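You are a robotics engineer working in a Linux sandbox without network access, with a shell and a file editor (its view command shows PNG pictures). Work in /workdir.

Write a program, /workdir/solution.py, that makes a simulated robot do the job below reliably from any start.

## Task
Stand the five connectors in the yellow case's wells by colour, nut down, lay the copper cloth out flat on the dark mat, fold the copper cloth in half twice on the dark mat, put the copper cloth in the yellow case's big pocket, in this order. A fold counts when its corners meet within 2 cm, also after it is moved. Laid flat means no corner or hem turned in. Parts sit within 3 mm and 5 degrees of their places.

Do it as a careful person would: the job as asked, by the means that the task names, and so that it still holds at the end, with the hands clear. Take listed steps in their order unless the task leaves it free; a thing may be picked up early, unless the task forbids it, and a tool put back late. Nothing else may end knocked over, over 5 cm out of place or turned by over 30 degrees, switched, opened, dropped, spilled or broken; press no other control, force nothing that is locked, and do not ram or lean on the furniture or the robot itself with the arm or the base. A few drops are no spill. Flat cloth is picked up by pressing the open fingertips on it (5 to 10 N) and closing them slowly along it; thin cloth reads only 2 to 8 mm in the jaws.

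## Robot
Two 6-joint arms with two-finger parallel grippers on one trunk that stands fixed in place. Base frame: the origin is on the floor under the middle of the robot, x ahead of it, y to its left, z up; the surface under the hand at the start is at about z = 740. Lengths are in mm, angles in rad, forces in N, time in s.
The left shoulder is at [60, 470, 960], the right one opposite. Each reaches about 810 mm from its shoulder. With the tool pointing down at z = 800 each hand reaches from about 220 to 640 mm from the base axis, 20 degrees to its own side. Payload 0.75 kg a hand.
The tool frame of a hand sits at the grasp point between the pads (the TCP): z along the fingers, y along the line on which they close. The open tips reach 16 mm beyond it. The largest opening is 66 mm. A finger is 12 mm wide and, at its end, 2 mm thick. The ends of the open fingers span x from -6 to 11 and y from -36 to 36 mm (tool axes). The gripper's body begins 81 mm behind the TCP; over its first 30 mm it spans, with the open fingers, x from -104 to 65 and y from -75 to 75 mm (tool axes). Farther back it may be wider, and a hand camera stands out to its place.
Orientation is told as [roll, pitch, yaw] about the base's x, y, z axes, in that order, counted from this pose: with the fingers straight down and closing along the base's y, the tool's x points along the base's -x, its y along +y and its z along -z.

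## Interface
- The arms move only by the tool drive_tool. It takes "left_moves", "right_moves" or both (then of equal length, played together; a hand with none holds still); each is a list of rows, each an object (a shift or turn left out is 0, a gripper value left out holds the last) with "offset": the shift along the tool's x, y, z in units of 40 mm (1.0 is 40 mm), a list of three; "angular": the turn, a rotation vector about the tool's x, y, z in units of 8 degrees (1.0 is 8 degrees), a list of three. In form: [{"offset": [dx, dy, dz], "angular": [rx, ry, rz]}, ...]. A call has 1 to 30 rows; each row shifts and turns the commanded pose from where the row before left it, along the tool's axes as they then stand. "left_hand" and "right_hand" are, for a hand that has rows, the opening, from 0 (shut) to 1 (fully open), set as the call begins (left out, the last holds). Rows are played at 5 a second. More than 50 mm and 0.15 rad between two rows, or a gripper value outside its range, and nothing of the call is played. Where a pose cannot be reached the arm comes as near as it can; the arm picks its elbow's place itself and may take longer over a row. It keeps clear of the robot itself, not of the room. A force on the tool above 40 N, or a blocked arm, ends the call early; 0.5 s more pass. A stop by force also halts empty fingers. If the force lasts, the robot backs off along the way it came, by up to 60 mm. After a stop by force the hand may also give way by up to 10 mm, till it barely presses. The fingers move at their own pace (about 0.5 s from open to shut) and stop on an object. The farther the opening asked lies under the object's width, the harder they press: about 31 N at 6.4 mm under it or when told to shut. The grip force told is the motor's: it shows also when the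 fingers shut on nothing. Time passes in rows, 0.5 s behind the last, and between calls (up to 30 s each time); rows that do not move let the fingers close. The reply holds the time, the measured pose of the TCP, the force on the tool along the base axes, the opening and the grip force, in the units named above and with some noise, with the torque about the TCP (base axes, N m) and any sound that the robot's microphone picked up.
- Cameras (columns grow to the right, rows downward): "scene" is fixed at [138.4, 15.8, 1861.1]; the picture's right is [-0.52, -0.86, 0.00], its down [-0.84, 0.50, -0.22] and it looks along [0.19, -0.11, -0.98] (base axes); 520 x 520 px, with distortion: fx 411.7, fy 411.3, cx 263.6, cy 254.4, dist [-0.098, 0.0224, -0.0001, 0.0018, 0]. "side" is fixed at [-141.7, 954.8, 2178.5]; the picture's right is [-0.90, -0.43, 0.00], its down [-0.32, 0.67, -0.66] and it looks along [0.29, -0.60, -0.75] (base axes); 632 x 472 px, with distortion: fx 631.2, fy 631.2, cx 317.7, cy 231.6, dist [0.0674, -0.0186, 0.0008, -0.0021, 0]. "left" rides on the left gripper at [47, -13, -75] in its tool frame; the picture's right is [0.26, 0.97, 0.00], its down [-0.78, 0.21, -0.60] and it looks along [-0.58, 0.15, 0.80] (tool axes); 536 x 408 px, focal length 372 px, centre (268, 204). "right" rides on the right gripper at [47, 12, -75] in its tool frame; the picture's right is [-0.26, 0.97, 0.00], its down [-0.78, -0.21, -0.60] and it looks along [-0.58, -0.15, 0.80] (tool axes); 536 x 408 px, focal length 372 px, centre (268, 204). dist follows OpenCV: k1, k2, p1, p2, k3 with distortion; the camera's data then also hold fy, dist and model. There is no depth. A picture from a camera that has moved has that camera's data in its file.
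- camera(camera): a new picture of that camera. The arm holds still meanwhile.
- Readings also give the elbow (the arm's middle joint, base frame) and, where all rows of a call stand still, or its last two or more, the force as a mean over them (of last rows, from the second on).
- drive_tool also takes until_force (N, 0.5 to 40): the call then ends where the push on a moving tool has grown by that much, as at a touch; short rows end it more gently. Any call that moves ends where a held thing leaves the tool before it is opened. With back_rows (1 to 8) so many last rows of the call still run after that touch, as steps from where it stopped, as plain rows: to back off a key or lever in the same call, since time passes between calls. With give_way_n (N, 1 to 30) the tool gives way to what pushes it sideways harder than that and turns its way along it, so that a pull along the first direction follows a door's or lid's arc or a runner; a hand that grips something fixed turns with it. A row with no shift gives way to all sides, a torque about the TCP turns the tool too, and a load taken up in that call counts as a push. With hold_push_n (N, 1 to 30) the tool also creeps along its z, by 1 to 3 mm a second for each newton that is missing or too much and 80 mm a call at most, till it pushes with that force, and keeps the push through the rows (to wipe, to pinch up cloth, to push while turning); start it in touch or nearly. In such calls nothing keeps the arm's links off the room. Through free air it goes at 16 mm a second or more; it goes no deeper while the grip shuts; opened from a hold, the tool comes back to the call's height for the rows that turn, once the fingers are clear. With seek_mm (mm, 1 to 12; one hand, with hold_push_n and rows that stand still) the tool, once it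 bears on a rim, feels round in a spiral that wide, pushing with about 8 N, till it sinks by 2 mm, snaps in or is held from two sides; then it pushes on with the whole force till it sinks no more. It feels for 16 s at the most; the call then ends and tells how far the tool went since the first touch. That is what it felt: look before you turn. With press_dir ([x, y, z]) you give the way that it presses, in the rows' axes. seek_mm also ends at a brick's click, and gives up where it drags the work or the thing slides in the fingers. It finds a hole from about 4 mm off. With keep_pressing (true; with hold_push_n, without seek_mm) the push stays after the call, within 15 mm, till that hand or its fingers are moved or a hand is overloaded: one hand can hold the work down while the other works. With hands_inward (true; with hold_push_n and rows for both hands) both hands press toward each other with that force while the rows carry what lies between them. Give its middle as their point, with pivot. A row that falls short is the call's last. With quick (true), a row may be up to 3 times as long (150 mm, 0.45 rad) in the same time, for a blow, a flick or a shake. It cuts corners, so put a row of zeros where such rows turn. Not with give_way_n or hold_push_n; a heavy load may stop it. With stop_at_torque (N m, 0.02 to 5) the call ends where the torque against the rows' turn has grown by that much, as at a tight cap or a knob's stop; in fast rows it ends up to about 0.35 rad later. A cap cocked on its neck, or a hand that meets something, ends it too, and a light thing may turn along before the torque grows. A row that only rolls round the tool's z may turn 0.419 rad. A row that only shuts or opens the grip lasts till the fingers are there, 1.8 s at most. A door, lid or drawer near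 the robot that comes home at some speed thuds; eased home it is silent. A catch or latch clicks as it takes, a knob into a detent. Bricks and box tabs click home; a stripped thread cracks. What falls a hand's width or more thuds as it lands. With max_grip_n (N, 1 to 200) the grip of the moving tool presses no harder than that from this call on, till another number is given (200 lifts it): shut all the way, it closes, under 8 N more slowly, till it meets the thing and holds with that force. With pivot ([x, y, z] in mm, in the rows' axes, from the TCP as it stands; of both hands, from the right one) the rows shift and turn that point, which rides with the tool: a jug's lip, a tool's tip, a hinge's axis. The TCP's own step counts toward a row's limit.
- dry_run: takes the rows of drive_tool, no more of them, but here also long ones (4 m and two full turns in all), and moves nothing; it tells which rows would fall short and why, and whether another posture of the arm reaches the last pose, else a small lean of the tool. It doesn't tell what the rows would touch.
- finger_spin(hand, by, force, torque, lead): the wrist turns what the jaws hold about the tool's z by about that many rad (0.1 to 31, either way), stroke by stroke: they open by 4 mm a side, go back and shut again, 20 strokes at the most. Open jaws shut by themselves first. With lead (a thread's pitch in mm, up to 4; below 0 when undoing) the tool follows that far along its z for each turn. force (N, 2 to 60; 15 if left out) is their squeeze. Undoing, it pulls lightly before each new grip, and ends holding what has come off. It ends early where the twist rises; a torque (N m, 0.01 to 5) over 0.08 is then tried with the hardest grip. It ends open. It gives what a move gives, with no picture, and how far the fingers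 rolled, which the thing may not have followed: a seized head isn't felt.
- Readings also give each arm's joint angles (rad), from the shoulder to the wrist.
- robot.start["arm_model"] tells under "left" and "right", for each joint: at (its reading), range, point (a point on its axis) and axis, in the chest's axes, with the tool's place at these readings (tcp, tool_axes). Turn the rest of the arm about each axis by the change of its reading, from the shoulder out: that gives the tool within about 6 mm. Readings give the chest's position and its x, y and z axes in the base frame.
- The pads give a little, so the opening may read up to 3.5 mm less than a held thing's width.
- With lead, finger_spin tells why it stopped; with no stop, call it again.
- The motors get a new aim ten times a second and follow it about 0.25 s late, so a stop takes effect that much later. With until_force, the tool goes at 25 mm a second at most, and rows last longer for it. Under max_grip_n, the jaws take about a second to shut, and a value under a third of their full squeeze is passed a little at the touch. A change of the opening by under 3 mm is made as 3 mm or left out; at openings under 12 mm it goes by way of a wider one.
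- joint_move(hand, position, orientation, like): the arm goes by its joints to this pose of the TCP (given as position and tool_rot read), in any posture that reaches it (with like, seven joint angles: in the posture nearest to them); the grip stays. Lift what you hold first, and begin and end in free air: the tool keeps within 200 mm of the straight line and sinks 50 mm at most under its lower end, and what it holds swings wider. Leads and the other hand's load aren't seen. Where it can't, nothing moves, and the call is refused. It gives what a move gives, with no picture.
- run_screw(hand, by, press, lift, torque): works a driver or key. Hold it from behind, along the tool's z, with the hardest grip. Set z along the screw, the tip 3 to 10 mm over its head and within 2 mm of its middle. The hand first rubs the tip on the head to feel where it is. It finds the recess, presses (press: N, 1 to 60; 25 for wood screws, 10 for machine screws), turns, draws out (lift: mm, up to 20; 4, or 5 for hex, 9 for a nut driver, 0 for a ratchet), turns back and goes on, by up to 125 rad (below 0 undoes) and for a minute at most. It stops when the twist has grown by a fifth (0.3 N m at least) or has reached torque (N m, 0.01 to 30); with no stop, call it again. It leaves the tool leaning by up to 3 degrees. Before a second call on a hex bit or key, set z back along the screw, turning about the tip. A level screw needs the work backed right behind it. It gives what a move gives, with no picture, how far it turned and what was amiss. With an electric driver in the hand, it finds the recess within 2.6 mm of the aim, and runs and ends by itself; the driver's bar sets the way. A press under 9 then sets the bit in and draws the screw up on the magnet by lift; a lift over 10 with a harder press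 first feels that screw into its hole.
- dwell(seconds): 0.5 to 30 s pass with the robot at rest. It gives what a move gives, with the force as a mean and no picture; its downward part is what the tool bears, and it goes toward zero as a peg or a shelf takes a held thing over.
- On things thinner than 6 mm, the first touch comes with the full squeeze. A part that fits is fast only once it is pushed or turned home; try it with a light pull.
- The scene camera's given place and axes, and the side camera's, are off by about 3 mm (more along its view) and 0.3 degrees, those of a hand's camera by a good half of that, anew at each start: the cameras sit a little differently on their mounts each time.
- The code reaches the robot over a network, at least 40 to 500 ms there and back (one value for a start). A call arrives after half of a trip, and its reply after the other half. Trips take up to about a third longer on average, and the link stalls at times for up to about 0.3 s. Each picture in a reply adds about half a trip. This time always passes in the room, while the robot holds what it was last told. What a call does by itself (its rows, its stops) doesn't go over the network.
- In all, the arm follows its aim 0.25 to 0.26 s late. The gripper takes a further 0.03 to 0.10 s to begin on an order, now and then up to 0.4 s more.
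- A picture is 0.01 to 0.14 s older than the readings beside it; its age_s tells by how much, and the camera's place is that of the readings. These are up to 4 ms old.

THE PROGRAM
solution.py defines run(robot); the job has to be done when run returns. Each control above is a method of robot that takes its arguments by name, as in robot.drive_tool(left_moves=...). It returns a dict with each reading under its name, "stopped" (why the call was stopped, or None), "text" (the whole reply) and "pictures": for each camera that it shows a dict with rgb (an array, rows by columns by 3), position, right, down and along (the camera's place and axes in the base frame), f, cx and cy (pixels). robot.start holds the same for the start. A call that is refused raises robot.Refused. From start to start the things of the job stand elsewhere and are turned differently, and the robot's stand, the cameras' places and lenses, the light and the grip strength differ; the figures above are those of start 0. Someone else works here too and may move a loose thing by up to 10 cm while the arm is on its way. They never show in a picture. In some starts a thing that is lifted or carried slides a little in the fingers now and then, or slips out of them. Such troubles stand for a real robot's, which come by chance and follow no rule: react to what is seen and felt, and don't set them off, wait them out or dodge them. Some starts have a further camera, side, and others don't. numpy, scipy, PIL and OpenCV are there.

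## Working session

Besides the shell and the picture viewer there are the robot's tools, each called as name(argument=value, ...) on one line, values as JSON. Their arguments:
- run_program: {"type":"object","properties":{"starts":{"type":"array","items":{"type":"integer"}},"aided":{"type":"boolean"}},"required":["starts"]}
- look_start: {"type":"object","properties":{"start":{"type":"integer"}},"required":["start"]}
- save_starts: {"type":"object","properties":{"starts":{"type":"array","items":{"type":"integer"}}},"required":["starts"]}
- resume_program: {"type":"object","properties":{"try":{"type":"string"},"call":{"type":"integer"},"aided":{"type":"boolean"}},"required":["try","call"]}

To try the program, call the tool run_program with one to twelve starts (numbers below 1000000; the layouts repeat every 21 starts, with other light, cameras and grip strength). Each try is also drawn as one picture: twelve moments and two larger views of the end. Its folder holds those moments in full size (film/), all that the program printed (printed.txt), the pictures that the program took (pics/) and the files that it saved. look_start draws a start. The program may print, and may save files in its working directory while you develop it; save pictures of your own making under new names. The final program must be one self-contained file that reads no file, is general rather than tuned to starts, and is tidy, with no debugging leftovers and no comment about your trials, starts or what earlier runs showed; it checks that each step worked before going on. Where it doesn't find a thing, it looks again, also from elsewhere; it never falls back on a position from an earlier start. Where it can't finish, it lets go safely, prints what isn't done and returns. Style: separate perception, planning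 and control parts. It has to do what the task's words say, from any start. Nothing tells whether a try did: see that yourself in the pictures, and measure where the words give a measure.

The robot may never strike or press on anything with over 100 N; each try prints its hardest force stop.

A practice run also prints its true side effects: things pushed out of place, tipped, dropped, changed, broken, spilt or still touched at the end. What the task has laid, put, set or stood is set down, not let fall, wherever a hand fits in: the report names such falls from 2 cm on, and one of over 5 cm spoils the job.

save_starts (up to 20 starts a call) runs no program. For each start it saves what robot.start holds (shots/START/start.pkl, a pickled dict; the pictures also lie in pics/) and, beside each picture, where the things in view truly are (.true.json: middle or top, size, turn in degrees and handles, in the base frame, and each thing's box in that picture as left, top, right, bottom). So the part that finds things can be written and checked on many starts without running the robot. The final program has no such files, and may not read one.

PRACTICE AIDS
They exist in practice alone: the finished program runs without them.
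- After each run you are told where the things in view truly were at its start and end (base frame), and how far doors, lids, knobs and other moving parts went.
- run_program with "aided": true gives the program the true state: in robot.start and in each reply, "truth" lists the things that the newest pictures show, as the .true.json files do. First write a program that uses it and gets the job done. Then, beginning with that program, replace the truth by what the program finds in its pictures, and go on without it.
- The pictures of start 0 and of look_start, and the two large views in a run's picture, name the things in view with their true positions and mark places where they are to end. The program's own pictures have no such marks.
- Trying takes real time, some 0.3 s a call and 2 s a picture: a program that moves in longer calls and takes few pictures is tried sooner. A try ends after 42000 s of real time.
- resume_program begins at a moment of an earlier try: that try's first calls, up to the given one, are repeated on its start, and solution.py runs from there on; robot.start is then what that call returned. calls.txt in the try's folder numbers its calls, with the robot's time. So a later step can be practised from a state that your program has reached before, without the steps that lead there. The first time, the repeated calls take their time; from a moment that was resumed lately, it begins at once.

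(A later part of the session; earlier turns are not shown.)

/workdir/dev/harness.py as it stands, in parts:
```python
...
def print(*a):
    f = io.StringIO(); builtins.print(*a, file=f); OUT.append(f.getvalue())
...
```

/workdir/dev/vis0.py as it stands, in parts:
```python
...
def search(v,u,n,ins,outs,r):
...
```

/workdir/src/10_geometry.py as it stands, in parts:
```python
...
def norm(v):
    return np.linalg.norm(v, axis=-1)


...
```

```bash
cd /workdir/dev; cat > t89.py <<'E'
import glob,re,json,numpy as np
I=lambda a:'('+','.join('%3d'%x for x in np.rint(a))+')'
for d in sorted(glob.glob('/workdir/runs/05[89]_*')+glob.glob('/workdir/runs/06[0-4]_*')):
    try: L=[l for l in open(d+'/log.txt') if 'text:' not in l]
    except: continue
    ev=[]
    for i,l in enumerate(L):
        m=re.search(r'SHAPE (\S+) true (\S+)',l)
        if m:
            f=re.search(r'frame (\S+)',L[i+1]) if i+1<len(L) else None
            ev.append(('S',np.array(json.loads(m[2]),float),f and np.array(json.loads(f[1]),float)))
        m=re.match(r'\[\d+\] ([A-Z_]+) t=',l)
        if m and m[1] in('HALVE','QUARTER','SQUARE_UP','STOW','OPEN_OUT','FETCH','DRAW_TOP','LAY_AGAIN','SMOOTH'): ev.append((m[1],))
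    for i,e in enumerate(ev):
        if e[0]=='HALVE' and i+1<len(ev) and ev[i+1][0]=='S' and ev[i-1][0]=='S' and ev[i-1][2] is not None:
            c,F=ev[i-1][1:]; s=ev[i+1][1]
            if not c.any() or not s.any(): continue
            o=[int(np.linalg.norm(c[:,:2]-f,axis=1).argmin()) for f in F]; D=np.array([(-1,-1),(1,-1),(1,1),(-1,1)])/2**.5
            sh=[(F[k]-c[o[k],:2])@D[k] for k in range(4)]; base=np.sort(sh)[:2].mean()
            t=' '.join('%s%s s%2d z%2d'%(n,'K' if o[k]%2 else ' ',sh[k]-base,c[o[k],2]-743) for k,n in enumerate('NR FR FL NL'.split()))
            s=s[o]; t+=' |R'+I(s[0]-s[1])+' L'+I(s[3]-s[2])
            for j in (i+5,i+3):
                if j<len(ev) and ev[i+2][0]=='QUARTER' and ev[j][0]=='S' and ev[j-1][0] in('QUARTER','SQUARE_UP') and ev[j][1].any():
                    p=ev[j][1][o]; m=np.median(p,0); t+=' |'+' '.join(I((p[k]-m)[:2]) for k in range(3))+I(p[3]-(m[0],m[1],743))+' %d'%np.linalg.norm(p[:,None]-p,axis=-1).max(); break
            print(d[-12:].replace('_start',':').lstrip('s/')[-7:],t)
E
python3 t89.py
```

```text
058:60 NRK s 3 z15 FR  s 6 z 5 FLK s 4 z 0 NL  s-3 z 0 |R(  4, -6, 15) L( -4, -6,  0) |(  5,-160) (  0,-156) (  0,166)( -6,156,  3) 326
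058:61 NRK s 6 z 5 FR  s15 z 2 FLK s 9 z 0 NL  s-6 z 1 |R( -3, -7,  4) L(-41, -7,  0)
058:62 NR  s 0 z 0 FRK s 2 z 0 FL  s 3 z 1 NLK s 0 z 1 |R(-13,  3,  0) L( -3,  5,  4) |( -6, -8) ( -1, -6) (  1,  6)(  6, 12,  7) 24
058:63 NRK s 2 z11 FR  s 5 z 0 FLK s14 z 0 NL  s-2 z 0 |R( -2,  0, 12) L( -4, -3,  2) |(-44, 10) (108,-106) ( 44,-10)(-44, 80,  0) 240
058:64 NRK s12 z 1 FR  s16 z 0 FLK s 4 z 0 NL  s-4 z 0 |R(-316, 11,  1) L(-288, 21,  0)
058:64 NR  s 4 z 0 FRK s13 z 7 FL  s 6 z 3 NLK s-4 z 9 |R( -3, -3,  1) L(  2, -7, 11) |(-12,-15) (  2, -1) ( -2,  1)( 13,  6, 13) 34
058:65 NRK s 4 z13 FR  s 0 z 0 FLK s11 z 0 NL  s 0 z 7 |R(  3,  3, 14) L( -3, -1,  1) |( -8, -6) ( -8,  6) (  8, -6)( 12, 12, 26) 37
058:66 NRK s 4 z 0 FR  s16 z 1 FLK s 7 z 0 NL  s-4 z 1 |R(-12, -5,  0) L(-31,-14, -9)
058:67 NRK s 1 z11 FR  s12 z14 FLK s 4 z 0 NL  s-1 z 9 |R(  1,  5, 12) L( -8,  1,  6) |(  0, -2) (  2,  0) ( -4,  0)(  0,  5, 11) 13
058:68 NR  s 5 z 8 FRK s10 z 0 FL  s-2 z 3 NLK s 2 z 0 |R( -4,  0,  0) L( -3, -3,  0) |(  2,  6) ( -4, -4) ( -1,  4)(  1,-10,  5) 16
058:69 NRK s 7 z13 FR  s-2 z 0 FLK s12 z15 NL  s 2 z 4 |R(  4,  2, 14) L( -2, -3, 12) |(  6,-156) (  0,-160) (  0,160)( -2,156,  9) 320
058:70 NRK s 6 z 1 FR  s18 z 0 FLK s 8 z12 NL  s-6 z 0 |R( -7,  0,  2) L( -6,  2,  1) |(  0,-150) (  4,-156) (  0,151)( -8,150,  0) 307
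059:72 NR  s 5 z 0 FRK s 7 z 7 FL  s 1 z 5 NLK s-1 z 7 |R( -4, -6,  0) L( -7, -8,  6) |( 20, -2) ( 16,  4) (-16,  2)(-20, -4, 22) 46
059:73 NR  s 0 z11 FRK s 4 z 7 FL  s11 z16 NLK s 0 z 2 |R(  0, -4, 10) L( -3, -3,  8) |(-33, 14) ( 19,-18) ( 34,-12)(-19, 12,  9) 71
059:74 NRK s 6 z15 FR  s 1 z 0 FLK s10 z 0 NL  s-1 z 0 |R(  4, -2, 15) L( -9, -2, -1) |(-24,  6) ( 10,-22) ( 34, 48)(-10, -6, 21) 73
059:75 NRK s 3 z 8 FR  s 1 z 5 FLK s 6 z 4 NL  s-1 z 0 |R(  6, -8,  9) L(-40,-14,  0)
059:76 NR  s 0 z 0 FRK s 4 z12 FL  s 0 z 3 NLK s 0 z 1 |R( -5, -2,  0) L( -6, -1,  0) |( 13, 20) (  3, 10) ( -3,-10)( -4,-14,  4) 37
059:77 NR  s 2 z 4 FRK s 5 z 0 FL  s 0 z 0 NLK s 0 z 7 |R( -4, -6,  5) L( -3, -6,  8) |(  0, -4) (  0,  0) (  0,  4)( 10,  0, 16) 19
059:77 NRK s16 z 9 FR  s 6 z 0 FLK s-2 z 0 NL  s 2 z13 |R(  5, 12, 12) L( -2, -1, 10) |( 10,-14) (-12, -4) ( -2,  6)(  2,  4, 17) 26
059:79 NR  s 4 z12 FRK s 0 z 8 FL  s 0 z 9 NLK s11 z 0 |R( -6, -4,  1) L( -6,-10,  0) |(-46,  6) ( 10,-32) ( 18, -6)(-10,  8,  3) 67
059:80 NR  s 9 z 0 FRK s 2 z 0 FL  s 2 z 3 NLK s-2 z 4 |R( -1, -3,  1) L( -4, -4,  7) |(  5,-14) ( -4, -4) ( -2,  4)(  2,  5, 23) 22
059:80 NRK s 4 z10 FR  s 6 z 5 FLK s 0 z 0 NL  s 0 z 0 |R(  2,  1, 11) L( -3, -3,  0)
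059:81 NRK s10 z10 FR  s 2 z 0 FLK s 0 z 0 NL  s 0 z 0 |R(  7, 10,  7) L( -2,  0,  1) |( 12,-140) ( -3,-152) ( -6,148)(  3,140,  6) 300
059:82 NR  s 5 z 0 FRK s 6 z 0 FL  s-1 z 0 NLK s 1 z15 |R( -4,  1,  2) L(  1, -5, 13) |(  4, -2) ( -4,  2) ( -2,  2)(  2,-12, 24) 28
059:83 NR  s 2 z 9 FRK s 6 z 9 FL  s-2 z 2 NLK s 4 z 0 |R( -3, -6,  4) L( -4, -8,  0) |(  1, -1) (  0,  2) (  0,  1)( -4, -7,  4) 10
060:84 NR  s 0 z 6 FRK s 6 z 0 FL  s 0 z 0 NLK s 9 z 0 |R( -8, -6,  3) L( -2,-11, -1) |(-20, -1) (-14,  1) ( 14,  1)( 20, -2,  6) 39
060:85 NR  s 0 z 3 FRK s 9 z12 FL  s 2 z 5 NLK s 0 z 8 |R( -2, -8,  6) L(  5, -8, 13) |( -4, -4) (  2,  2) ( -2,  3)( 10, -2, 14) 20
060:86 NR  s 3 z 0 FRK s18 z25 FL  s-3 z 4 NLK s 8 z 0 |R( -3,  1,  2) L( -4,  0,  0) |( -6, -3) (  4,  5) ( -4,  3)(  4,-11,  5) 16
060:87 NRK s-1 z 0 FR  s10 z10 FLK s 6 z 0 NL  s 1 z 6 |R( -5,  2,  0) L( -3,  2,  2) |( -5, -9) ( -3,  0) (  5,  3)(  3,  0,  8) 17
060:89 NR  s 1 z 2 FRK s 4 z 0 FL  s-1 z 2 NLK s 1 z 0 |R( -5, -4,  3) L( -4, -6,  0) |( -4, -2) ( -6,  2) (  6, 10)(  4,-10,  5) 20
060:90 NR  s-1 z 8 FRK s 1 z 0 FL  s 3 z 3 NLK s 2 z 9 |R( -3, -4,  3) L( -2, -6,  6) |( -6, -6) (  2,  4) ( -2,  2)(  4, -2, 14) 17
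060:92 NR  s 0 z 9 FRK s10 z 6 FL  s 6 z 5 NLK s 0 z11 |R( -7, -5,  1) L( -2, -5, 13) |( -4, -4) ( -7,  2) (  4,  0)( 11,  0, 13) 20
060:93 NR  s 1 z 0 FRK s 4 z 0 FL  s 0 z 1 NLK s 0 z 7 |R( -5, -4,  1) L( -3, -6,  9) |(-15,-12) (-12, -4) ( 15,  6)( 12,  4, 13) 35
060:94 NR  s 0 z 4 FRK s16 z 0 FL  s 0 z 2 NLK s 3 z 6 |R( -7,  3,  1) L( -3, -2,  5) |(-10, -7) ( -6,  0) (  6,  5)(  6,  0, 14) 22
060:95 NR  s 6 z 6 FRK s 7 z 3 FL  s 1 z 0 NLK s-1 z 6 |R( -3,-11,  2) L(-12,-12,  8) |( 22, 22) (-12, -4) (  0,  4)(  0,-36, 11) 63
061:100 NR  s 2 z12 FRK s 1 z 0 FL  s 0 z 0 NLK s 0 z 4 |R( -4, -2, 12) L( -6, -7,  6) |( -6,  0) ( -6,  0) (  6,  6)(  6, -8, 11) 18
061:101 NR  s-2 z 0 FRK s 2 z 0 FL  s 4 z 0 NLK s 5 z10 |R( -2, -4,  2) L(  1, -9, 11) |( -2, -5) ( -4, -2) (  2,  6)(  6,  2, 14) 17
061:102 NR  s 0 z 8 FRK s15 z 4 FL  s 0 z 0 NLK s 7 z16 |R(-20, -1,  8) L(  2,  0, 17) |( 17,  0) ( 23, -4) (-22, 12)(-17,  0, 16) 47
061:103 NR  s-4 z 0 FRK s12 z 0 FL  s 4 z 2 NLK s11 z10 |R(-31,-20,  2) L(  6,-14, 12) |(  9, -4) ( 11,  4) (-18,  8)( -9,-10, 13) 29
061:104 NRK s14 z11 FR  s 5 z 0 FLK s 1 z 0 NL  s-1 z 7 |R(  3, 14, 10) L( -3,  3,  2) |(  6,-28) ( -8, -3) ( -4,  3)(  4,  5,  6) 33
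061:105 NR  s-1 z 0 FRK s 9 z 5 FL  s 3 z 5 NLK s 1 z 9 |R( -3, -3,  3) L( -1, -8, 12) |( -7, -6) (-10,  2) (  7,  4)(  7, -2, 20) 24
061:106 NRK s 2 z 7 FR  s 0 z 7 FLK s25 z 0 NL  s 0 z 0 |R(  1, -3, 12) L(-20, 12,  6) |(-10, -3) ( -8,  3) ( 10, -9)(  8, 10, 11) 24
061:107 NR  s 1 z 0 FRK s 4 z 0 FL  s 4 z 3 NLK s-1 z 3 |R( -5, -2,  0) L( -6, -2,  4) |(  8, -7) (  6, -1) ( -6,  3)( -8,  1,  6) 18
061:96 NR  s-1 z 3 FRK s 3 z 0 FL  s 1 z 5 NLK s11 z 0 |R( -7, -5,  5) L( -2, -7,  0) |(-16,-12) (-10, -5) ( 10,  5)( 16,  7,  4) 37
061:97 NR  s 1 z 0 FRK s 7 z20 FL  s-1 z 3 NLK s 9 z 0 |R( -3, -5,  0) L(  0, -7,  2) |( -4, -6) ( -6, -2) (  4,  4)( 12,  2,  7) 17
061:98 NR  s 4 z 0 FRK s 6 z 0 FL  s-2 z 0 NLK s 2 z 0 |R( -5, -3,  1) L( -3, -7,  1) |( -1,-16) (  7,  0) ( -2,  2)(  1,  0,  2) 19
061:99 NR  s 0 z 2 FRK s 8 z 7 FL  s 5 z 2 NLK s 0 z 8 |R( -3, -5,  1) L( -6, -4,  9) |( -5, -6) ( -4,-10) (  4,  8)(  4,  6, 11) 20
062:108 NRK s-1 z 9 FR  s 1 z 6 FLK s 7 z 0 NL  s 9 z18 |R(  1,  4, 12) L( -1,-10,  8) |(-58, -8) ( 76,-59) ( 34,  8)(-34, 15, 15) 144
062:109 NR  s-2 z 0 FRK s16 z 9 FL  s 4 z 0 NLK s 2 z 9 |R(-23,-15, -7) L(  0,  1, 11) |(-22,  4) (  0, -4) (  0, 10)(  5, -6, 21) 32
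062:110 NR  s 6 z 3 FRK s 7 z10 FL  s-1 z 4 NLK s 1 z 3 |R( -5, -2,  3) L( -2, -3,  3) |( -6, -6) ( -2,  0) (  2,  2)(  2,  0,  5) 12
062:111 NRK s 1 z 0 FR  s 6 z 8 FLK s10 z10 NL  s-1 z 1 |R( -2,  0,  1) L( -4,  0,  3) |( -1, -6) (  2,  6) (  1,  8)( -8,-18,  6) 29
062:112 NR  s 0 z 0 FRK s13 z11 FL  s 4 z 0 NLK s 0 z 0 |R( -4, -1,  4) L( -2, -2,  0) |(-14, -7) ( -6, -5) (  6,  7)( 10,  5,  4) 26
062:113 NRK s12 z16 FR  s-1 z 1 FLK s 5 z 0 NL  s 1 z12 |R( 11, 16, 18) L(-15, 15,  5) |(  7, -9) ( -7, 11) (  7, -2)( -7,  2, 17) 24
062:114 NRK s 0 z 0 FR  s 0 z 0 FLK s 7 z11 NL  s 2 z11 |R( -2,  2,  0) L( -4, -3, 24) |(  0,  0) (  2,  4) (  0,  0)( -4,-30, 13) 36
062:115 NRK s 0 z11 FR  s 0 z 4 FLK s 9 z19 NL  s 2 z12 |R( -3,  3, 13) L( -5, -1, 11) |( -2,  0) ( -2,  6) (  2, -8)(  8,  0, 16) 18
062:116 NR  s 0 z 9 FRK s13 z11 FL  s 0 z 1 NLK s 8 z10 |R(-10,-11,  5) L( -3,-12, 10) |( -2,  2) ( -6, -2) (  2,  6)(  6, -7, 16) 19
062:118 NRK s12 z 4 FR  s-4 z 0 FLK s 4 z 0 NL  s 4 z 1 |R(  2, 13,  9) L( -3,  1,  2) |( -2, -6) ( -2,  2) (  6,  4)(  2, -2,  6) 13
062:119 NRK s 9 z16 FR  s 2 z 0 FLK s14 z 5 NL  s-2 z 4 |R(  2,  6, 17) L(-14, 11, -1) |( -2, -9) (  2, 12) (  4,  6)( -6, -6,  7) 21
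064:120 NRK s 5 z12 FR  s 7 z 0 FLK s10 z 9 NL  s-5 z 0 |R(  3, -1, 11) L( -5, -6,  4) |( -6, -8) ( -2, -2) (  6,  2)(  2,  2,  7) 14
064:125 NR  s-3 z 4 FRK s 5 z 9 FL  s 3 z 0 NLK s 8 z15 |R( -6, -4,  9) L(  0,-13, 17)
064:128 NRK s 1 z 0 FR  s 0 z 0 FLK s11 z11 NL  s 0 z 0 |R( -2,  1,  1) L( -4, -3,  3) |(  2, -2) (  0,  0) ( -4,  1)(  0,  0,  8) 8
064:130 NR  s 2 z 0 FRK s23 z19 FL  s 5 z 1 NLK s-2 z 4 |R( -4,  6,  0) L(  0,  5,  5) |(-14, -7) ( -8, -2) (  8,  2)( 20,  5, 10) 37
```

```bash
cd /workdir/dev; python3 build.py; wc -l /workdir/src/*.py /workdir/solution.py; cat build.py; ls /workdir; ls /workdir/dev | tr '\n' ' '
```

```text
   274 /workdir/src/10_geometry.py
   395 /workdir/src/20_vision.py
   190 /workdir/src/30_connectors.py
   256 /workdir/src/35_cloth.py
   196 /workdir/src/40_planning.py
   145 /workdir/src/50_control.py
   106 /workdir/src/60_survey.py
   297 /workdir/src/70_seating.py
   617 /workdir/src/80_cloth.py
   125 /workdir/src/90_packing.py
  2601 /workdir/solution.py
  5202 total
import sys,glob,pickle,base64,zlib
# build.py a.py,b.py [run call]...
src=''.join(open(f).read() for f in sorted(glob.glob('/workdir/src/*.py')))
if len(sys.argv)>1:
    st={}
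    for run,c in zip(sys.argv[2::2],sys.argv[3::2]):
        st[run,int(c)]=base64.b64encode(zlib.compress(pickle.load(open(f'/workdir/runs/{run}/log.pkl','rb'))['check'][int(c)])).decode()
    src+=open('/workdir/dev/harness.py').read()+f'\nSTATES={st!r}\n'+''.join(open(f).read() for f in sys.argv[1].split(','))
compile(src,'solution.py','exec')
open('/workdir/solution.py','w').write(src)
dev
mont.py
old
pics
runs
shots
solution.py
src
start0
sum.py
sum.txt
base0.py build.py c2.py c3.py c4.py c5.py c6.py c7.py c8.py c9.py close.pkl common.py e1.py e10.py e11.py e12.py e13.py e14.py e15.py e16.py e17.py e18.py e19.py e2.py e20.py e3.py e30.py e31.py e32.py e33.py e34.py e4.py e40.py e41.py e42.py e43.py e44.py e45.py e46.py e5.py e50.py e51.py e52.py e53.py e6.py e7.py e8.py e9.py fake.py fits.pkl harness.py lib.py lint.py old2_35_cloth.py old2_80_cloth.py old_80_cloth.py r46.pkl res.sh src_v1 t1.py t10.py t11.py t12.py t13.py t14.py t15.py t16.py t17.py t18.py t19.py t2.py t20.py t21.py t22.py t23.py t24.py t25.py t26.py t27.py t28.py t29.py t3.py t30.py t31.py t32.py t33.py t34.py t35.py t36.py t37.py t38.py t39.py t4.py t40.py t41.py t42.py t43.py t44.py t45.py t46.py t47.py t48.py t49.py t5.py t50.py t51.py t52.py t53.py t54.py t55.py t56.py t57.py t58.py t59.py t6.py t60.py t61.py t62.py t63.py t64.py t65.py t66.py t67.py t68.py t69.py t7.py t70.py t71.py t72.py t73.py t74.py t75.py t76.py t77.py t78.py t79.py t8.py t80.py t81.py t82.py t83.py t84.py t85.py t86.py t87.py t88.py t89.py t9.py tile.py u.py vis0.py x1.py x2.py x3.py x4.py x5.py 
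```

```bash
cd /workdir/src; cat 80_cloth.py
```

```text
# ======================================================================================
# Control: the cloth
# ======================================================================================

SIDE = {"left": 1, "right": -1}
SLOW_GRIP, FIRM_GRIP = 7.8, 25.0
SLOW_JAW_STEP = 1.65
SAME_FACE, OTHER_FACE = 1, -1


class Pinch:
    """A way to pinch up an edge: the inner finger stands on cloth of that bulk, the outer one sweeps the mat.

    depth is how far the middle between the open fingers lies inside the edge.
    """

    def __init__(self, gap, depth, push, bulk=0.0, most_tilt=0.0):
        self.gap, self.depth, self.push, self.bulk, self.most_tilt = gap, depth, push, bulk, most_tilt

    def tilt(self, gap):
        """The tilt that keeps the outer finger down at that opening."""
        return min(np.arcsin(min(1.0, self.bulk / max(gap, 1.0))), self.most_tilt) + 1.5 * DEG

    def sweep(self, gap, outer, count):
        """Rows that keep the inner fingertip still while the fingers close. outer: the sign of the way outward."""
        def about_inner(opening):
            return frame(np.eye(3), (0, -outer * opening / 2, TIP))

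        frames = [np.eye(4)]
        for k in range(1, count + 1):
            opening = max(0.0, gap - 2 * SLOW_JAW_STEP * k)
            roll = twist(np.r_[outer * (self.tilt(opening) - self.tilt(gap)), 0, 0, 0, 0, 0])
            frames.append(about_inner(gap + 6) @ roll @ np.linalg.inv(about_inner(opening)))
        return steps_through(frames)


class Underhand(Pinch):
    """A pinch in which the outer finger lies still under the cloth and the inner one comes down on it."""

    def sweep(self, gap, outer, count):
        return super().sweep(gap, -outer, count)


# Pinches that are tried one after another till one holds.
ONE_LAYER = [Pinch(38, 12, 5), Pinch(46, 16, 5), Pinch(56, 21, 6)]
FOUR_LAYERS = [Pinch(42, 4, 6, 6.5, 0.33), Pinch(60, 18, 7, 6.5, 0.33)]
# Ridge pinches: opening, push.
RIDGES = [(42, 7), (46, 8.5)]
CREASE_RIDGES = [(44, 8.5), (46, 10)]


def in_reach(poses):
    if any(p is None for p in poses.values()):
        raise Setback("the cloth is out of reach")
    return poses


class Hold:
    """How a hand holds a tip: its yaw and lean at the pinch, the way to its outer finger, where on
    the flat cloth the fingertips are, counted from the tip, and which face is to come up."""

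    SLIP = 3.5

    def __init__(self, p, gap, tip):
        self.yaw, self.lean, self.face = p[3], p[4:], SAME_FACE
        self.outer = left_of(way(p[3])) * np.sign(left_of(way(p[3])) @ tip.outward)
        self.skew = wrap(heading(self.outer) - heading(tip.outward))
        offset = moved(frame_of(p), TIP * UP)[:2] - (gap / 2 - self.SLIP) * self.outer - tip.xy
        self.depth, self.aside = -offset @ tip.outward, offset @ left_of(tip.outward)

    def place(self, tip):
        """Where the fingertips are when the held tip lies there."""
        return tip.xy - self.depth * tip.outward + self.face * self.aside * left_of(tip.outward)

    def turn(self, outward):
        """The turn of the hand after which the held tip lies that way."""
        return wrap(heading(self.face * turned(outward, self.face * self.skew)) - heading(self.outer))


class Handling:
    """Takes, carries and lays the cloth."""

    # The fingers let go low and tilted outward: a tip that was bent upright would stay raised.
    LAY_TILT, LAY_HEIGHT = 0.6, 17.0
    CREEP = 1.0

    def __init__(self, job):
        self.job, self.rig, self.arms, self.held = job, job.rig, job.rig.arms, job.held

    def shape(self):
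        return self.job.first_seen(Shape.seen_in, "cloth", [hand for hand in HANDS if hand not in self.held])

    def floor(self, hand, xy=None):
        """The height at which this hand meets what lies under the cloth."""
        z = MAT_Z if xy is None else support_z(xy, self.job.mat, self.job.case)
        return z + self.job.touch[HANDS.index(hand)]

    def holds(self, hand):
        return 0.9 < self.rig.gap(hand) < 20

    def tips(self, hand):
        return moved(self.rig.tool(hand), TIP * UP)

    def move(self, stations, **options):
        """Leads the hands through stations (hand: pose)."""
        stopped = self.rig.glide({hand: [station[hand] for station in stations] for hand in stations[0]}, **options)
        if stopped and stopped != OUT_OF_REACH:
            raise Setback(stopped)

    def carry(self, stations, **options):
        self.move(stations, **options)
        if not all(self.holds(hand) for hand in stations[0]):
            raise Setback("the cloth has left the fingers")

    def hover(self, poses):
        """Brings the open hands to these poses from above, with an idle hand out of the way."""
        self.job.park(*(hand for hand in HANDS if hand not in poses and hand not in self.held))
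        over = {hand: self.arms[hand].reaching(p[:2], 870, p[3], p[4:]) for hand, p in poses.items()}
        near = all(norm(self.rig.pose(hand)[:2] - p[:2]) < 75 for hand, p in poses.items())
        self.move([over] * (not near) + [poses], pace=25 if near else 45, gaps=dict.fromkeys(poses, FULL_GAP), rest=1)

    def look_along(self, sights, run):
        """Close-ups of places (hand: tip) along their outward ways, if the hands turn so, from run mm short of them."""
        poses = {}
        for hand, sight in sights.items():
            bearing = self.arms[hand].bearing(sight.xy)
            yaw = bearing + np.clip(wrap(heading(sight.outward) - bearing), -2.1, 2.1)
            over_case = (np.abs(unplaced(self.job.case, sight.xy)) < CASE_HALF).all()
            poses[hand] = self.arms[hand].reaching(sight.xy - run * way(yaw), 853 if over_case else 815, yaw)
        self.move([poses], pace=45, rest=1, gaps=dict.fromkeys(poses, FULL_GAP))
        return {hand: self.rig.look(hand) for hand in sights}

    def pinch_poses(self, spots, pinch):
        return in_reach({hand: pinch_pose(self.arms[hand], tip.flat(), self.floor(hand, tip.xy) + pinch.bulk / 2,
                                          pinch.depth, pinch.tilt(pinch.gap)) for hand, tip in spots.items()})

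    def locate(self, spots, poses):
        """Looks at each tip from two places over its pinch."""
        views = {hand: [] for hand in spots}
        for inward in (50, 0):
            shifts = {hand: inward * tip.outward + 14 * way(poses[hand][3]) for hand, tip in spots.items()}
            self.hover({hand: backed(poses[hand], 50) - np.r_[shift, 0, 0, 0, 0] for hand, shift in shifts.items()})
            for hand in spots:
                views[hand].append(self.rig.look(hand))
        found = {hand: tip_in_space(*views[hand], tip, self.floor(hand, tip.xy), 32) for hand, tip in spots.items()}
        if None in found.values():
            raise Setback("a corner is not where it was")
        return found

    def take(self, spots, pinches=ONE_LAYER, aimed=True):
        """Pinches a tip with each hand; if aimed, where the hand's camera shows it."""
        spots, waiting = dict(spots), list(spots)
        for pinch in pinches:
            if aimed:
                seeking = {hand: spots[hand] for hand in waiting}
                spots.update(self.locate(seeking, self.pinch_poses(seeking, pinch)))
            poses = self.pinch_poses({hand: spots[hand] for hand in waiting}, pinch)
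            self.hover({hand: backed(p, 42) for hand, p in poses.items()})
            self.rig.descend(poses, [30, 20], backed)
            for hand in waiting if aimed else []:
                seen = tip_near(self.rig.look(hand), spots[hand], self.floor(hand, spots[hand].xy), 10) or spots[hand]
                poses[hand][:2] += seen.xy - spots[hand].xy
                spots[hand] = seen
            self.touch_down(poses, pinch.gap, pinch.push)
            self.held.update({hand: Hold(self.rig.pose(hand), pinch.gap, spots[hand].flat()) for hand in waiting})
            self.shut(waiting, pinch.push, pinch)
            waiting = self.empty_handed(waiting)
            if not waiting:
                return spots
        raise Setback("the fingers get no hold on the cloth")

    def ridge_poses(self, spots, lean=0.0):
        return in_reach({hand: ridge_pose(self.arms[hand], spot, self.floor(hand, spot.xy), lean)
                         for hand, spot in spots.items()})

    def take_ridges(self, spots, lean=0.0, ridges=RIDGES):
        """Pinches a ridge of the upper layer with each hand, with as much cloth from either side."""
        waiting = list(spots)
        for gap, push in ridges:
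            poses = self.ridge_poses({hand: spots[hand] for hand in waiting}, lean)
            self.rig.descend(poses, [30, 20], backed)
            self.touch_down(poses, gap, push)
            self.held.update({hand: Hold(self.rig.pose(hand), gap, spots[hand]) for hand in waiting})
            self.shut(waiting, push)
            waiting = self.empty_handed(waiting)
            if not waiting:
                return
        raise Setback("the fingers get no hold on the cloth")

    def empty_handed(self, hands):
        """Opens and lifts those of the hands that have shut on nothing. Gives them."""
        empty = [hand for hand in hands if not self.holds(hand)]
        if empty:
            self.rig.still(empty, 1, gaps=dict.fromkeys(empty, 20))
            self.move([self.lift_off(empty, 40)])
        return empty

    def touch_down(self, poses, gap, push):
        """Presses the open fingertips down at these poses. Under the load they creep away from the shoulder."""
        rig = self.rig
        poses = {hand: p - np.r_[self.CREEP * way(self.arms[hand].bearing(p)), 0, 0, 0, 0] for hand, p in poses.items()}
        for height in (12, 10, 9):
            rig.descend(poses, [height], gaps=dict.fromkeys(poses, gap))
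            if all(norm(rig.pose(hand)[:2] - p[:2]) < 2.5 for hand, p in poses.items()):
                break
        rig.descend(poses, [3, -2])
        for _ in range(3):
            rig.still(poses, 4, hold_push_n=push)
            heights = {hand: rig.pose(hand)[2] - p[2] for hand, p in poses.items()}
            if max(heights.values()) < 6:
                break
        for hand, height in heights.items():
            self.job.touch[HANDS.index(hand)] += 0.3 * np.clip(height, -3, 3)

    def shut(self, hands, push, pinch=None):
        """Closes slowly; with the hands at rest, or moving as a pinch at an edge calls for."""
        count = int(max(self.rig.gap(hand) for hand in hands) / 2 / SLOW_JAW_STEP) + 4
        rows = dict.fromkeys(hands, [np.zeros(6)] * count)
        for hand in hands if pinch else []:
            outer = np.sign(self.rig.tool(hand)[:2, 1] @ self.held[hand].outer)
            rows[hand] = pinch.sweep(self.rig.gap(hand), outer, count)
        shut = dict.fromkeys(hands, 0)
        self.rig.drive(rows, gaps=shut, hold_push_n=push, max_grip_n=SLOW_GRIP)
        self.rig.still(hands, 2, gaps=shut, hold_push_n=push, max_grip_n=FIRM_GRIP)

    def station(self, places, height, turns, leans=None):
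        """Poses with the fingertips that high over the mat, each hand turned from its yaw at the pinch."""
        poses = {}
        for hand, xy in places.items():
            arm = self.arms[hand]
            yaw = np.clip(self.held[hand].yaw + turns[hand], arm.bearing(xy) - 2.3, arm.bearing(xy) + 2.3)
            poses[hand] = arm.reaching(xy, self.floor(hand) + height, yaw, leans[hand] if leans else (0.0, 0.0))
        return poses

    def over(self, targets, height, tilt=0.0, shift=(0.0, 0.0)):
        """Poses that have the held tips over their targets."""
        return self.station({hand: self.held[hand].place(tip) + shift for hand, tip in targets.items()}, height,
                            {hand: self.held[hand].turn(tip.outward) for hand, tip in targets.items()},
                            {hand: -tilt * tip.outward for hand, tip in targets.items()})

    def lift_off(self, hands, height=30):
        return {hand: raised(self.rig.pose(hand), height) for hand in hands}

    def release(self, poses, gap=22):
        """Comes down to the poses, opens and draws the fingers back, so that nothing is taken along."""
        self.rig.descend(poses, [12, 5, 0])
        self.rig.still(poses, 1, gaps=dict.fromkeys(poses, gap))
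        away = {hand: withdrawn(p, 40) for hand, p in poses.items()}
        self.move([away, {hand: raised(p, 30) for hand, p in away.items()}], pace=12)
        for hand in poses:
            del self.held[hand]

    def let_go(self):
        """Lowers whatever the hands still hold to the mat, and opens them."""
        holding = [hand for hand in self.held if self.holds(hand)]
        places = {hand: self.tips(hand)[:2] for hand in holding}
        if any(self.tips(hand)[2] > MAT_Z + 40 for hand in holding):
            middle = np.mean(list(places.values()), 0)
            shift = np.clip((420, self.job.mat[1] / 2) - middle, -400, 400)
            turns = dict.fromkeys(holding, 0.0)
            places = {hand: xy + shift for hand, xy in places.items()}
            height = max(self.tips(hand)[2] for hand in holding) - MAT_Z
            self.rig.glide({hand: [self.station({hand: xy}, z, turns)[hand] for z in (max(height, 130), 30)]
                            for hand, xy in places.items()}, pace=20)
        self.rig.still(HANDS, 2, gaps=dict.fromkeys(HANDS, 40))
        self.held.clear()


class Spreading(Handling):
    """Lays the cloth out flat."""

    EDGE_HEIGHT = 40.0
    # The hands draw the cloth this far toward the robot as they lay it.
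    DRAWN_ALONG = 8.0
    # A roll is this long only if it hangs from a corner.
    FULL_ROLL = 365.0

    def fetch(self, shape):
        """Takes the cloth by its upper layer, wherever it is, and lays it down anew on the left of the mat."""
        spot = shape.core()
        on_mat = support_z(spot, self.job.mat, self.job.case) <= MAT_Z
        hand = "left" if on_mat and norm(spot - self.arms["left"].shoulder[:2]) < 710 else "right"
        spots = {hand: Tip(spot, spot - self.arms[hand].shoulder[:2])}
        self.hover({hand: backed(self.ridge_poses(spots)[hand], 60)})
        self.take_ridges(spots)
        if hand == "left":
            self.draw_out(spot, self.roll_line())
            self.put_down("left")
        else:
            heap = np.array([380.0, 30.0])
            self.carry([self.lift_off([hand]), self.station({hand: spot}, 340, {hand: 0.0}),
                        self.station({hand: heap + (0, 60)}, 340, {hand: 0.0})], pace=25)
            self.release(self.station({hand: heap}, 45, {hand: 0.0}), 40)

    def roll_line(self):
        return max(340, self.job.mat[0] - 108)

    def put_down(self, hand):
        self.release({hand: raised(self.rig.pose(hand), MAT_Z + self.LAY_HEIGHT - self.tips(hand)[2])})

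    def open_out(self, shape):
        """From a heap by way of a roll and a triangle, which show the corners one after the other."""
        tip, x = best_tip(self.arms["left"], shape), self.roll_line()
        for tries_left in (2, 1, 0):
< truncated lines 307-339 >
...ry([station((x, y), height) for y, height in ((-55, 390), (95, 250), (300, 60), (385, 30))], pace=24)

    def lay_triangle(self):
        """Lifts the roll by both ends and lays it so that its loose corners point to the robot.

        The right hand keeps its corner. Gives where that lies.
        """
        half = norm(self.tips("left") - self.tips("right")) / 2 - 2
        middle = np.array([545, self.job.mat[1] / 2 + 50])
        ends = {hand: Tip(middle, (0, SIDE[hand])).inside(-half - self.held[hand].depth) for hand in HANDS}

        def over(shift, height, tilt=0.0):
            return self.over(ends, height, tilt, shift)

        self.carry([self.lift_off(HANDS), over((-205, 80), 170), over((-250, 0), 290)], pace=24, rest=4)
        self.carry([over((-235, 0), 215), over((-45, 0), 50, 0.3), over((0, 0), 26, 0.5)], pace=20)
        self.release(self.over({"left": ends["left"]}, self.LAY_HEIGHT, self.LAY_TILT))
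        return ends["right"]

    def lay_again(self, shape):
        corners = shape.corners()
        spots = self.take(best_edge(self.arms, zip(corners, corners[1:] + corners[:1]), shape))
        for hold in self.held.values():
            hold.face = OTHER_FACE if turns_over(spots, shape) else SAME_FACE
        self.lay_by_edge()

    def lay_by_edge(self):
        """Hangs the cloth from two neighbouring corners and lays it toward the robot, its far hem dragging."""
        middle = cloth_place(self.job.mat) + (self.DRAWN_ALONG, 0)
        diagonals = {hand: np.array([-1, SIDE[hand]]) for hand in HANDS}
        targets = {hand: Tip(middle + diagonal * CLOTH_SIDE / 2, diagonal) for hand, diagonal in diagonals.items()}

        def over(run, height, tilt=0.0):
            return self.over(targets, height, tilt, (run, 0))

        start, first = self.lift_off(HANDS), over(200, 300)
        half_way = {hand: (start[hand] + first[hand]) / 2 for hand in HANDS}
        self.carry([start, half_way, first, over(300, 345)], pace=25, rest=2)
        self.carry([over(run, height) for run, height in ((240, 270), (150, 215), (40, 215), (10, 345))], pace=28)
        farthest = min(362, self.job.mat[0] + MAT_HALF - targets["left"].xy[0] - 18)
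        self.carry([over(farthest, 340)], pace=25, rest=4)
        height = self.EDGE_HEIGHT
        steps = (farthest - 35, 285), (235, 262), (130, 190), (45, 55 + height, 0.2), (14, 17 + height, 0.45)
        self.carry([over(*step) for step in steps], pace=20)
        self.release(over(0, height, self.LAY_TILT))

    def look_at_corners(self, shape):
        """Finds the open cloth's corners, anticlockwise from the near right; their flaw is how blunt they look.

        Seen from over the cloth, a corner that is only raised looks whole.
        """
        self.corners = near_right, far_right, far_left, near_left = frame_tips(shape.frame())
        for tips in ({"left": far_left, "right": far_right}, {"left": near_left, "right": near_right}):
            for hand, view in self.look_along(tips, 75).items():
                tips[hand].flaw = bluntness(view, tips[hand], MAT_Z + 2)
        self.job.report("corners cut off by " + ", ".join(f"{tip.flaw:.1f}" for tip in self.corners) + " mm")
        return self.corners

    def smooth(self, shape):
        """One hand holds the cloth down, while the other one flattens what is turned in or up on its side."""
        for hand, other in (HANDS, HANDS[::-1]):
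            dents = [dent for dent in turned_in(self.corners, NEAT_CORNERS)
                     if SIDE[hand] * (dent.xy[1] - shape.middle[1]) > 0]
            if dents:
                self.pin_down(other, shape.middle + (0, 100 * SIDE[other]))
            for dent in dents:
                self.brush(hand, dent)

    def pin_down(self, hand, xy):
        """Presses the cloth to the mat there with one hand, while the other one makes room."""
        other = HANDS[1 - HANDS.index(hand)]
        pin = self.arms[hand].reaching(xy, self.floor(hand), self.arms[hand].bearing(xy))
        aside = (xy[0] - 60, xy[1] + 260 * SIDE[other])
        waiting = self.arms[other].reaching(aside, self.floor(other) + 70, self.arms[other].bearing(aside))
        lifted = {hand: self.lift_off([hand], 45 * (self.tips(hand)[2] < 850))[hand] for hand in HANDS}
        self.move([lifted, {hand: raised(pin, 50), other: waiting}], pace=40, gaps=dict.fromkeys(HANDS, 8))
        self.rig.descend({hand: pin}, [25, 10, 0])
        self.rig.still([hand], 4, hold_push_n=8, keep_pressing=True)

    def brush(self, hand, dent):
        """Passes outward just above the cloth, which turns a flap back, and presses the flap down."""
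        arm = self.arms[hand]
        yaw = arm.bearing(dent.xy) + wrap(heading(dent.outward) - arm.bearing(dent.xy), np.pi / 2)

        def over(run, height):
            return {hand: arm.reaching(dent.xy + run * dent.outward, self.floor(hand) + height, yaw)}

        runs = np.linspace(-dent.flaw - 24, dent.flaw - 5, 4)
        self.move([over(runs[0] - 14, 45)], pace=35)
        self.rig.descend(over(runs[0] - 7, 0), [25, 12])
        for run in runs:
            self.rig.settle(over(run, 4))
        self.rig.settle(over(runs[-1], -1))
        self.rig.still([hand], 4, hold_push_n=3)
        self.move([self.lift_off([hand], 45)], pace=25)


class Folding(Handling):
    """Folds the flat cloth twice and puts it into the pocket.

    For a fold the hands lift the cloth by the line of the crease, so that its halves hang
    side by side, and lay them down together.
    """

    # The way down: how far the hands are short of their landing, their height, the share of their tilt.
    DRAPE = [(202, 164, 0.0), (182, 140, 0.0), (130, 112, 0.0), (65, 70, 0.3), (15, 30, 0.8), (0, 12, 1.0)]
    # On a bared hem the fingers stand with their outer edges; later they lean on to make room for the far hand.
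    ON_EDGE = 0.42
    LEANING_BACK = np.array([0.74, 0.0])
    PEEL = 18.0
    FOLD_TILT, FOLD_RUN = 0.62, 6.5

    def find_hems(self, hems, lean=0.0, pinch=None):
        """The hems as the hands' cameras show them from over their pinches."""
        poses = self.pinch_poses(hems, pinch) if pinch else self.ridge_poses(hems, lean)
        self.hover({hand: backed(p, 42) for hand, p in poses.items()})
        found = {hand: hem_near(self.rig.look(hand), hem, self.floor(hand)) for hand, hem in hems.items()}
        if None in found.values():
            raise Setback("a hem is not where it was")
        return found

    def peel(self, hem):
        """Slides the upper layer back from the open hem, for a pinch takes one layer only."""
        start, finish = (self.ridge_poses({"left": hem.inside(depth)}, self.ON_EDGE) for depth in (9, 9 + self.PEEL))
        self.rig.descend(start, [30, 20], backed)
        self.touch_down(start, 42, 5)
        self.rig.slide("left", start["left"], finish["left"], 5)
        self.move([self.lift_off(["left"], 30)], pace=30)

    def take_lower_layer(self, hem):
        """The left hand takes the lower layer at the open hem, on which the upper one then rides, and leans back."""
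        def station(xy, height):
            return self.station({"left": xy}, height, {"left": 0.0}, {"left": self.held["left"].lean})

        self.peel(self.find_hems({"left": hem}, self.ON_EDGE)["left"])
        for _ in range(3):
            hem = self.find_hems({"left": hem}, self.ON_EDGE)["left"]
            self.take_ridges({"left": hem.inside(5.5)}, self.ON_EDGE)
            xy = self.tips("left")[:2]
            self.held["left"].lean = self.LEANING_BACK
            self.carry([station(xy, 24)], pace=12)
            self.rig.settle(station(xy, 27))
            if not lies_at(self.rig.look("left"), hem, self.floor("left")):
                return
            self.release(station(xy - 12 * hem.outward, 8), 42)
        raise Setback("the fingers get no hold on the lower layer")

    def drape(self, ends, trailing, tilts, aside=0.0):
        """Lifts the cloth and lays it so that it trails behind the hands, which come in from aside."""
        turns = dict.fromkeys(ends, 0.0)

        def station(places, height, share):
            leans = {hand: self.held[hand].lean + share * np.array(tilts[hand]) for hand in ends}
            return self.station(places, height, turns, leans)

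        def over(run, height, share):
            shift = run * trailing + aside * np.clip((run - 130) / 70, 0, 1) * left_of(trailing)
            return station({hand: xy + shift for hand, xy in ends.items()}, height, share)

        hanging, *sinking, landed = (over(*step) for step in self.DRAPE)
        lifted = station({hand: self.tips(hand)[:2] for hand in ends}, 178, 0.0)
        self.carry([self.lift_off(ends, 25), lifted, hanging], pace=16, rest=3)
        self.carry(sinking, pace=16)
        self.release(landed)

    def halve(self, shape):
        """The first fold: its crease comes to lie across the mat, away from the robot."""
        right, _, left, _ = side_middles(shape.frame())
        hems = self.find_hems({"left": left, "right": right})
        self.take_ridges({hand: hem.inside(10) for hand, hem in hems.items()})
        half = norm(self.tips("left") - self.tips("right")) / 2 + 1
        ends = {hand: strip_place(self.job.mat) + (0, SIDE[hand] * half) for hand in HANDS}
        self.drape(ends, way(np.pi), dict.fromkeys(HANDS, (-0.3, 0)))

    def quarter(self, shape):
        """The second fold: its crease comes to lie toward the case."""
        _, far, _, near = side_middles(shape.frame())
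        self.take_lower_layer(near)
        far = self.find_hems({"right": far})["right"]
        self.take_ridges({"right": far.inside(13)}, ridges=CREASE_RIDGES)
        span = norm(self.tips("left") - self.tips("right")) + 1
        end = packet_place(self.job.case)
        ends, tilts = {"left": end, "right": end + (span, 0)}, {"left": (-0.3, 0.3), "right": (0, 0.28)}
        self.drape(ends, way(np.pi / 2), tilts, end[0] - 320)

    def take_fold(self, fold, run, tilt):
        """Slides the outer finger under the fold and brings the inner one down on it, which pleats no layer."""
        pinch = Underhand(36, 0, 3)

        def under(depth):
            z = self.floor("right", fold.xy) + pinch.gap / 2 * np.sin(tilt)
            middle = depth + pinch.gap / 2 * np.cos(tilt)
            return in_reach({"right": pinch_pose(self.arms["right"], fold, z, middle, tilt)})

        start, finish = under(-11), under(run)
        self.rig.descend(start, [32, 20], gaps={"right": pinch.gap})
        self.touch_down(start, pinch.gap, pinch.push)
        self.rig.slide("right", start["right"], finish["right"], pinch.push)
        self.held["right"] = Hold(self.rig.pose("right"), pinch.gap, fold)
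        self.shut(["right"], pinch.push, pinch)
        return not self.empty_handed(["right"])

    def take_packet(self, shape, forward):
        """Takes the packet by the middle of its last fold, where no layer can be missed.

        Gives a function for the poses in which that fold faces forward.
        """
        def station(xy, height, tilt=0.45):
            return self.station({"right": xy}, height, {"right": self.held["right"].turn(forward)},
                                {"right": -tilt * forward})

        fold = side_middles(shape.frame())[0]
        for run in (self.FOLD_RUN, self.FOLD_RUN + 10):
            fold = self.find_hems({"right": fold}, pinch=FOUR_LAYERS[0])["right"]
            if self.take_fold(fold, run, self.FOLD_TILT):
                return station
        self.take(self.find_hems({"right": fold}, pinch=FOUR_LAYERS[0]), FOUR_LAYERS, aimed=False)
        return station

    def look_at_stack(self, shape):
        """Gives how far apart the packet's free corners lie."""
        corner = frame_tips(shape.frame())[3]
        z = support_z(shape.middle, self.job.mat, self.job.case)
        hand = "left" if z == MAT_Z else "right"
        view = self.look_along({hand: Tip(corner.xy, -corner.outward)}, 45)[hand]
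        self.stack = Stack(view, corner, z)
        self.job.report(f"corners {self.stack.spread:.1f} mm apart, the top one off by {-self.stack.offset.round()}")
        return self.stack.spread

    def look_at_strip(self, shape):
        """Gives how far apart the corners lie after the first fold."""
        near_right, _, _, near_left = frame_tips(shape.frame())
        corners = {"left": near_left, "right": near_right}
        views = self.look_along({hand: Tip(tip.xy, -tip.outward) for hand, tip in corners.items()}, 45)
        left, right = (Stack(views[hand], corners[hand], MAT_Z).spread for hand in HANDS)
        self.job.report(f"corners {left:.1f} and {right:.1f} mm apart")
        return max(left, right)

    def draw_top(self, shape):
        """Draws the packet's upper half along its fold toward the robot, over the corners of the lower one."""
        arm, stack = self.arms["left"], self.stack
        xy = stack.top - 32 * frame_tips(shape.frame())[3].outward
        start = arm.reaching(xy, self.floor("left") + 6, arm.bearing(xy))
        self.hover({"left": raised(start, 45)})
        self.rig.descend({"left": start}, [30, 20], gaps={"left": 8})
        self.touch_down({"left": start}, 8, 3)
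        start[:2] = self.rig.pose("left")[:2]
        shift = (np.clip(stack.offset[0] + 2, -30, -7), 0)
        self.rig.slide("left", start, start + np.r_[shift, 0, 0, 0, 0], 3)
        self.move([self.lift_off(["left"], 12), self.lift_off(["left"], 45)], pace=15)

    def square_up(self, shape):
        """Tows the packet over the mat with its fold raised, so that its layers pull straight."""
        self.job.park("left")
        entry = pocket_entry(self.job.case)
        station = self.take_packet(shape, entry.outward)
        start = self.tips("right")[:2]
        end = start + np.clip((entry.inside(88).xy - start) * (0.3, 1), -150, 40)
        path = [station(start + share * (end - start), height) for share, height in ((0.3, 68), (0.65, 72))]
        self.carry([self.lift_off(["right"], 25), *path, station(end - 14 * entry.outward, 32)], pace=12)
        self.release(station(end, 14), 30)

    def stow(self, shape):
        """Tows the packet into the pocket."""
        self.job.find_landmarks()
        entry = pocket_entry(self.job.case)
        inward = entry.outward
        station = self.take_packet(shape, inward)
        start = self.tips("right")[:2]

        def beyond_wall(run, height, tilt=0.45):
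            return station(entry.xy + run * inward + 10 * np.clip(1 - run / 150, 0, 1) * left_of(inward), height, tilt)

        way_left = (entry.xy - start) @ inward
        run_up = [station(start + 0.4 * (entry.xy - start), 45)] * int(way_left > 60)
        steps = (-20, 72), (40, 70), (100, 55)
        over_wall = [beyond_wall(run, height) for run, height in steps if run > 15 - way_left]
        self.carry([self.lift_off(["right"], 25), *run_up, *over_wall, beyond_wall(172, 28, 0.3)], pace=12)
        self.release(beyond_wall(182, 16, 0.3), 30)
```

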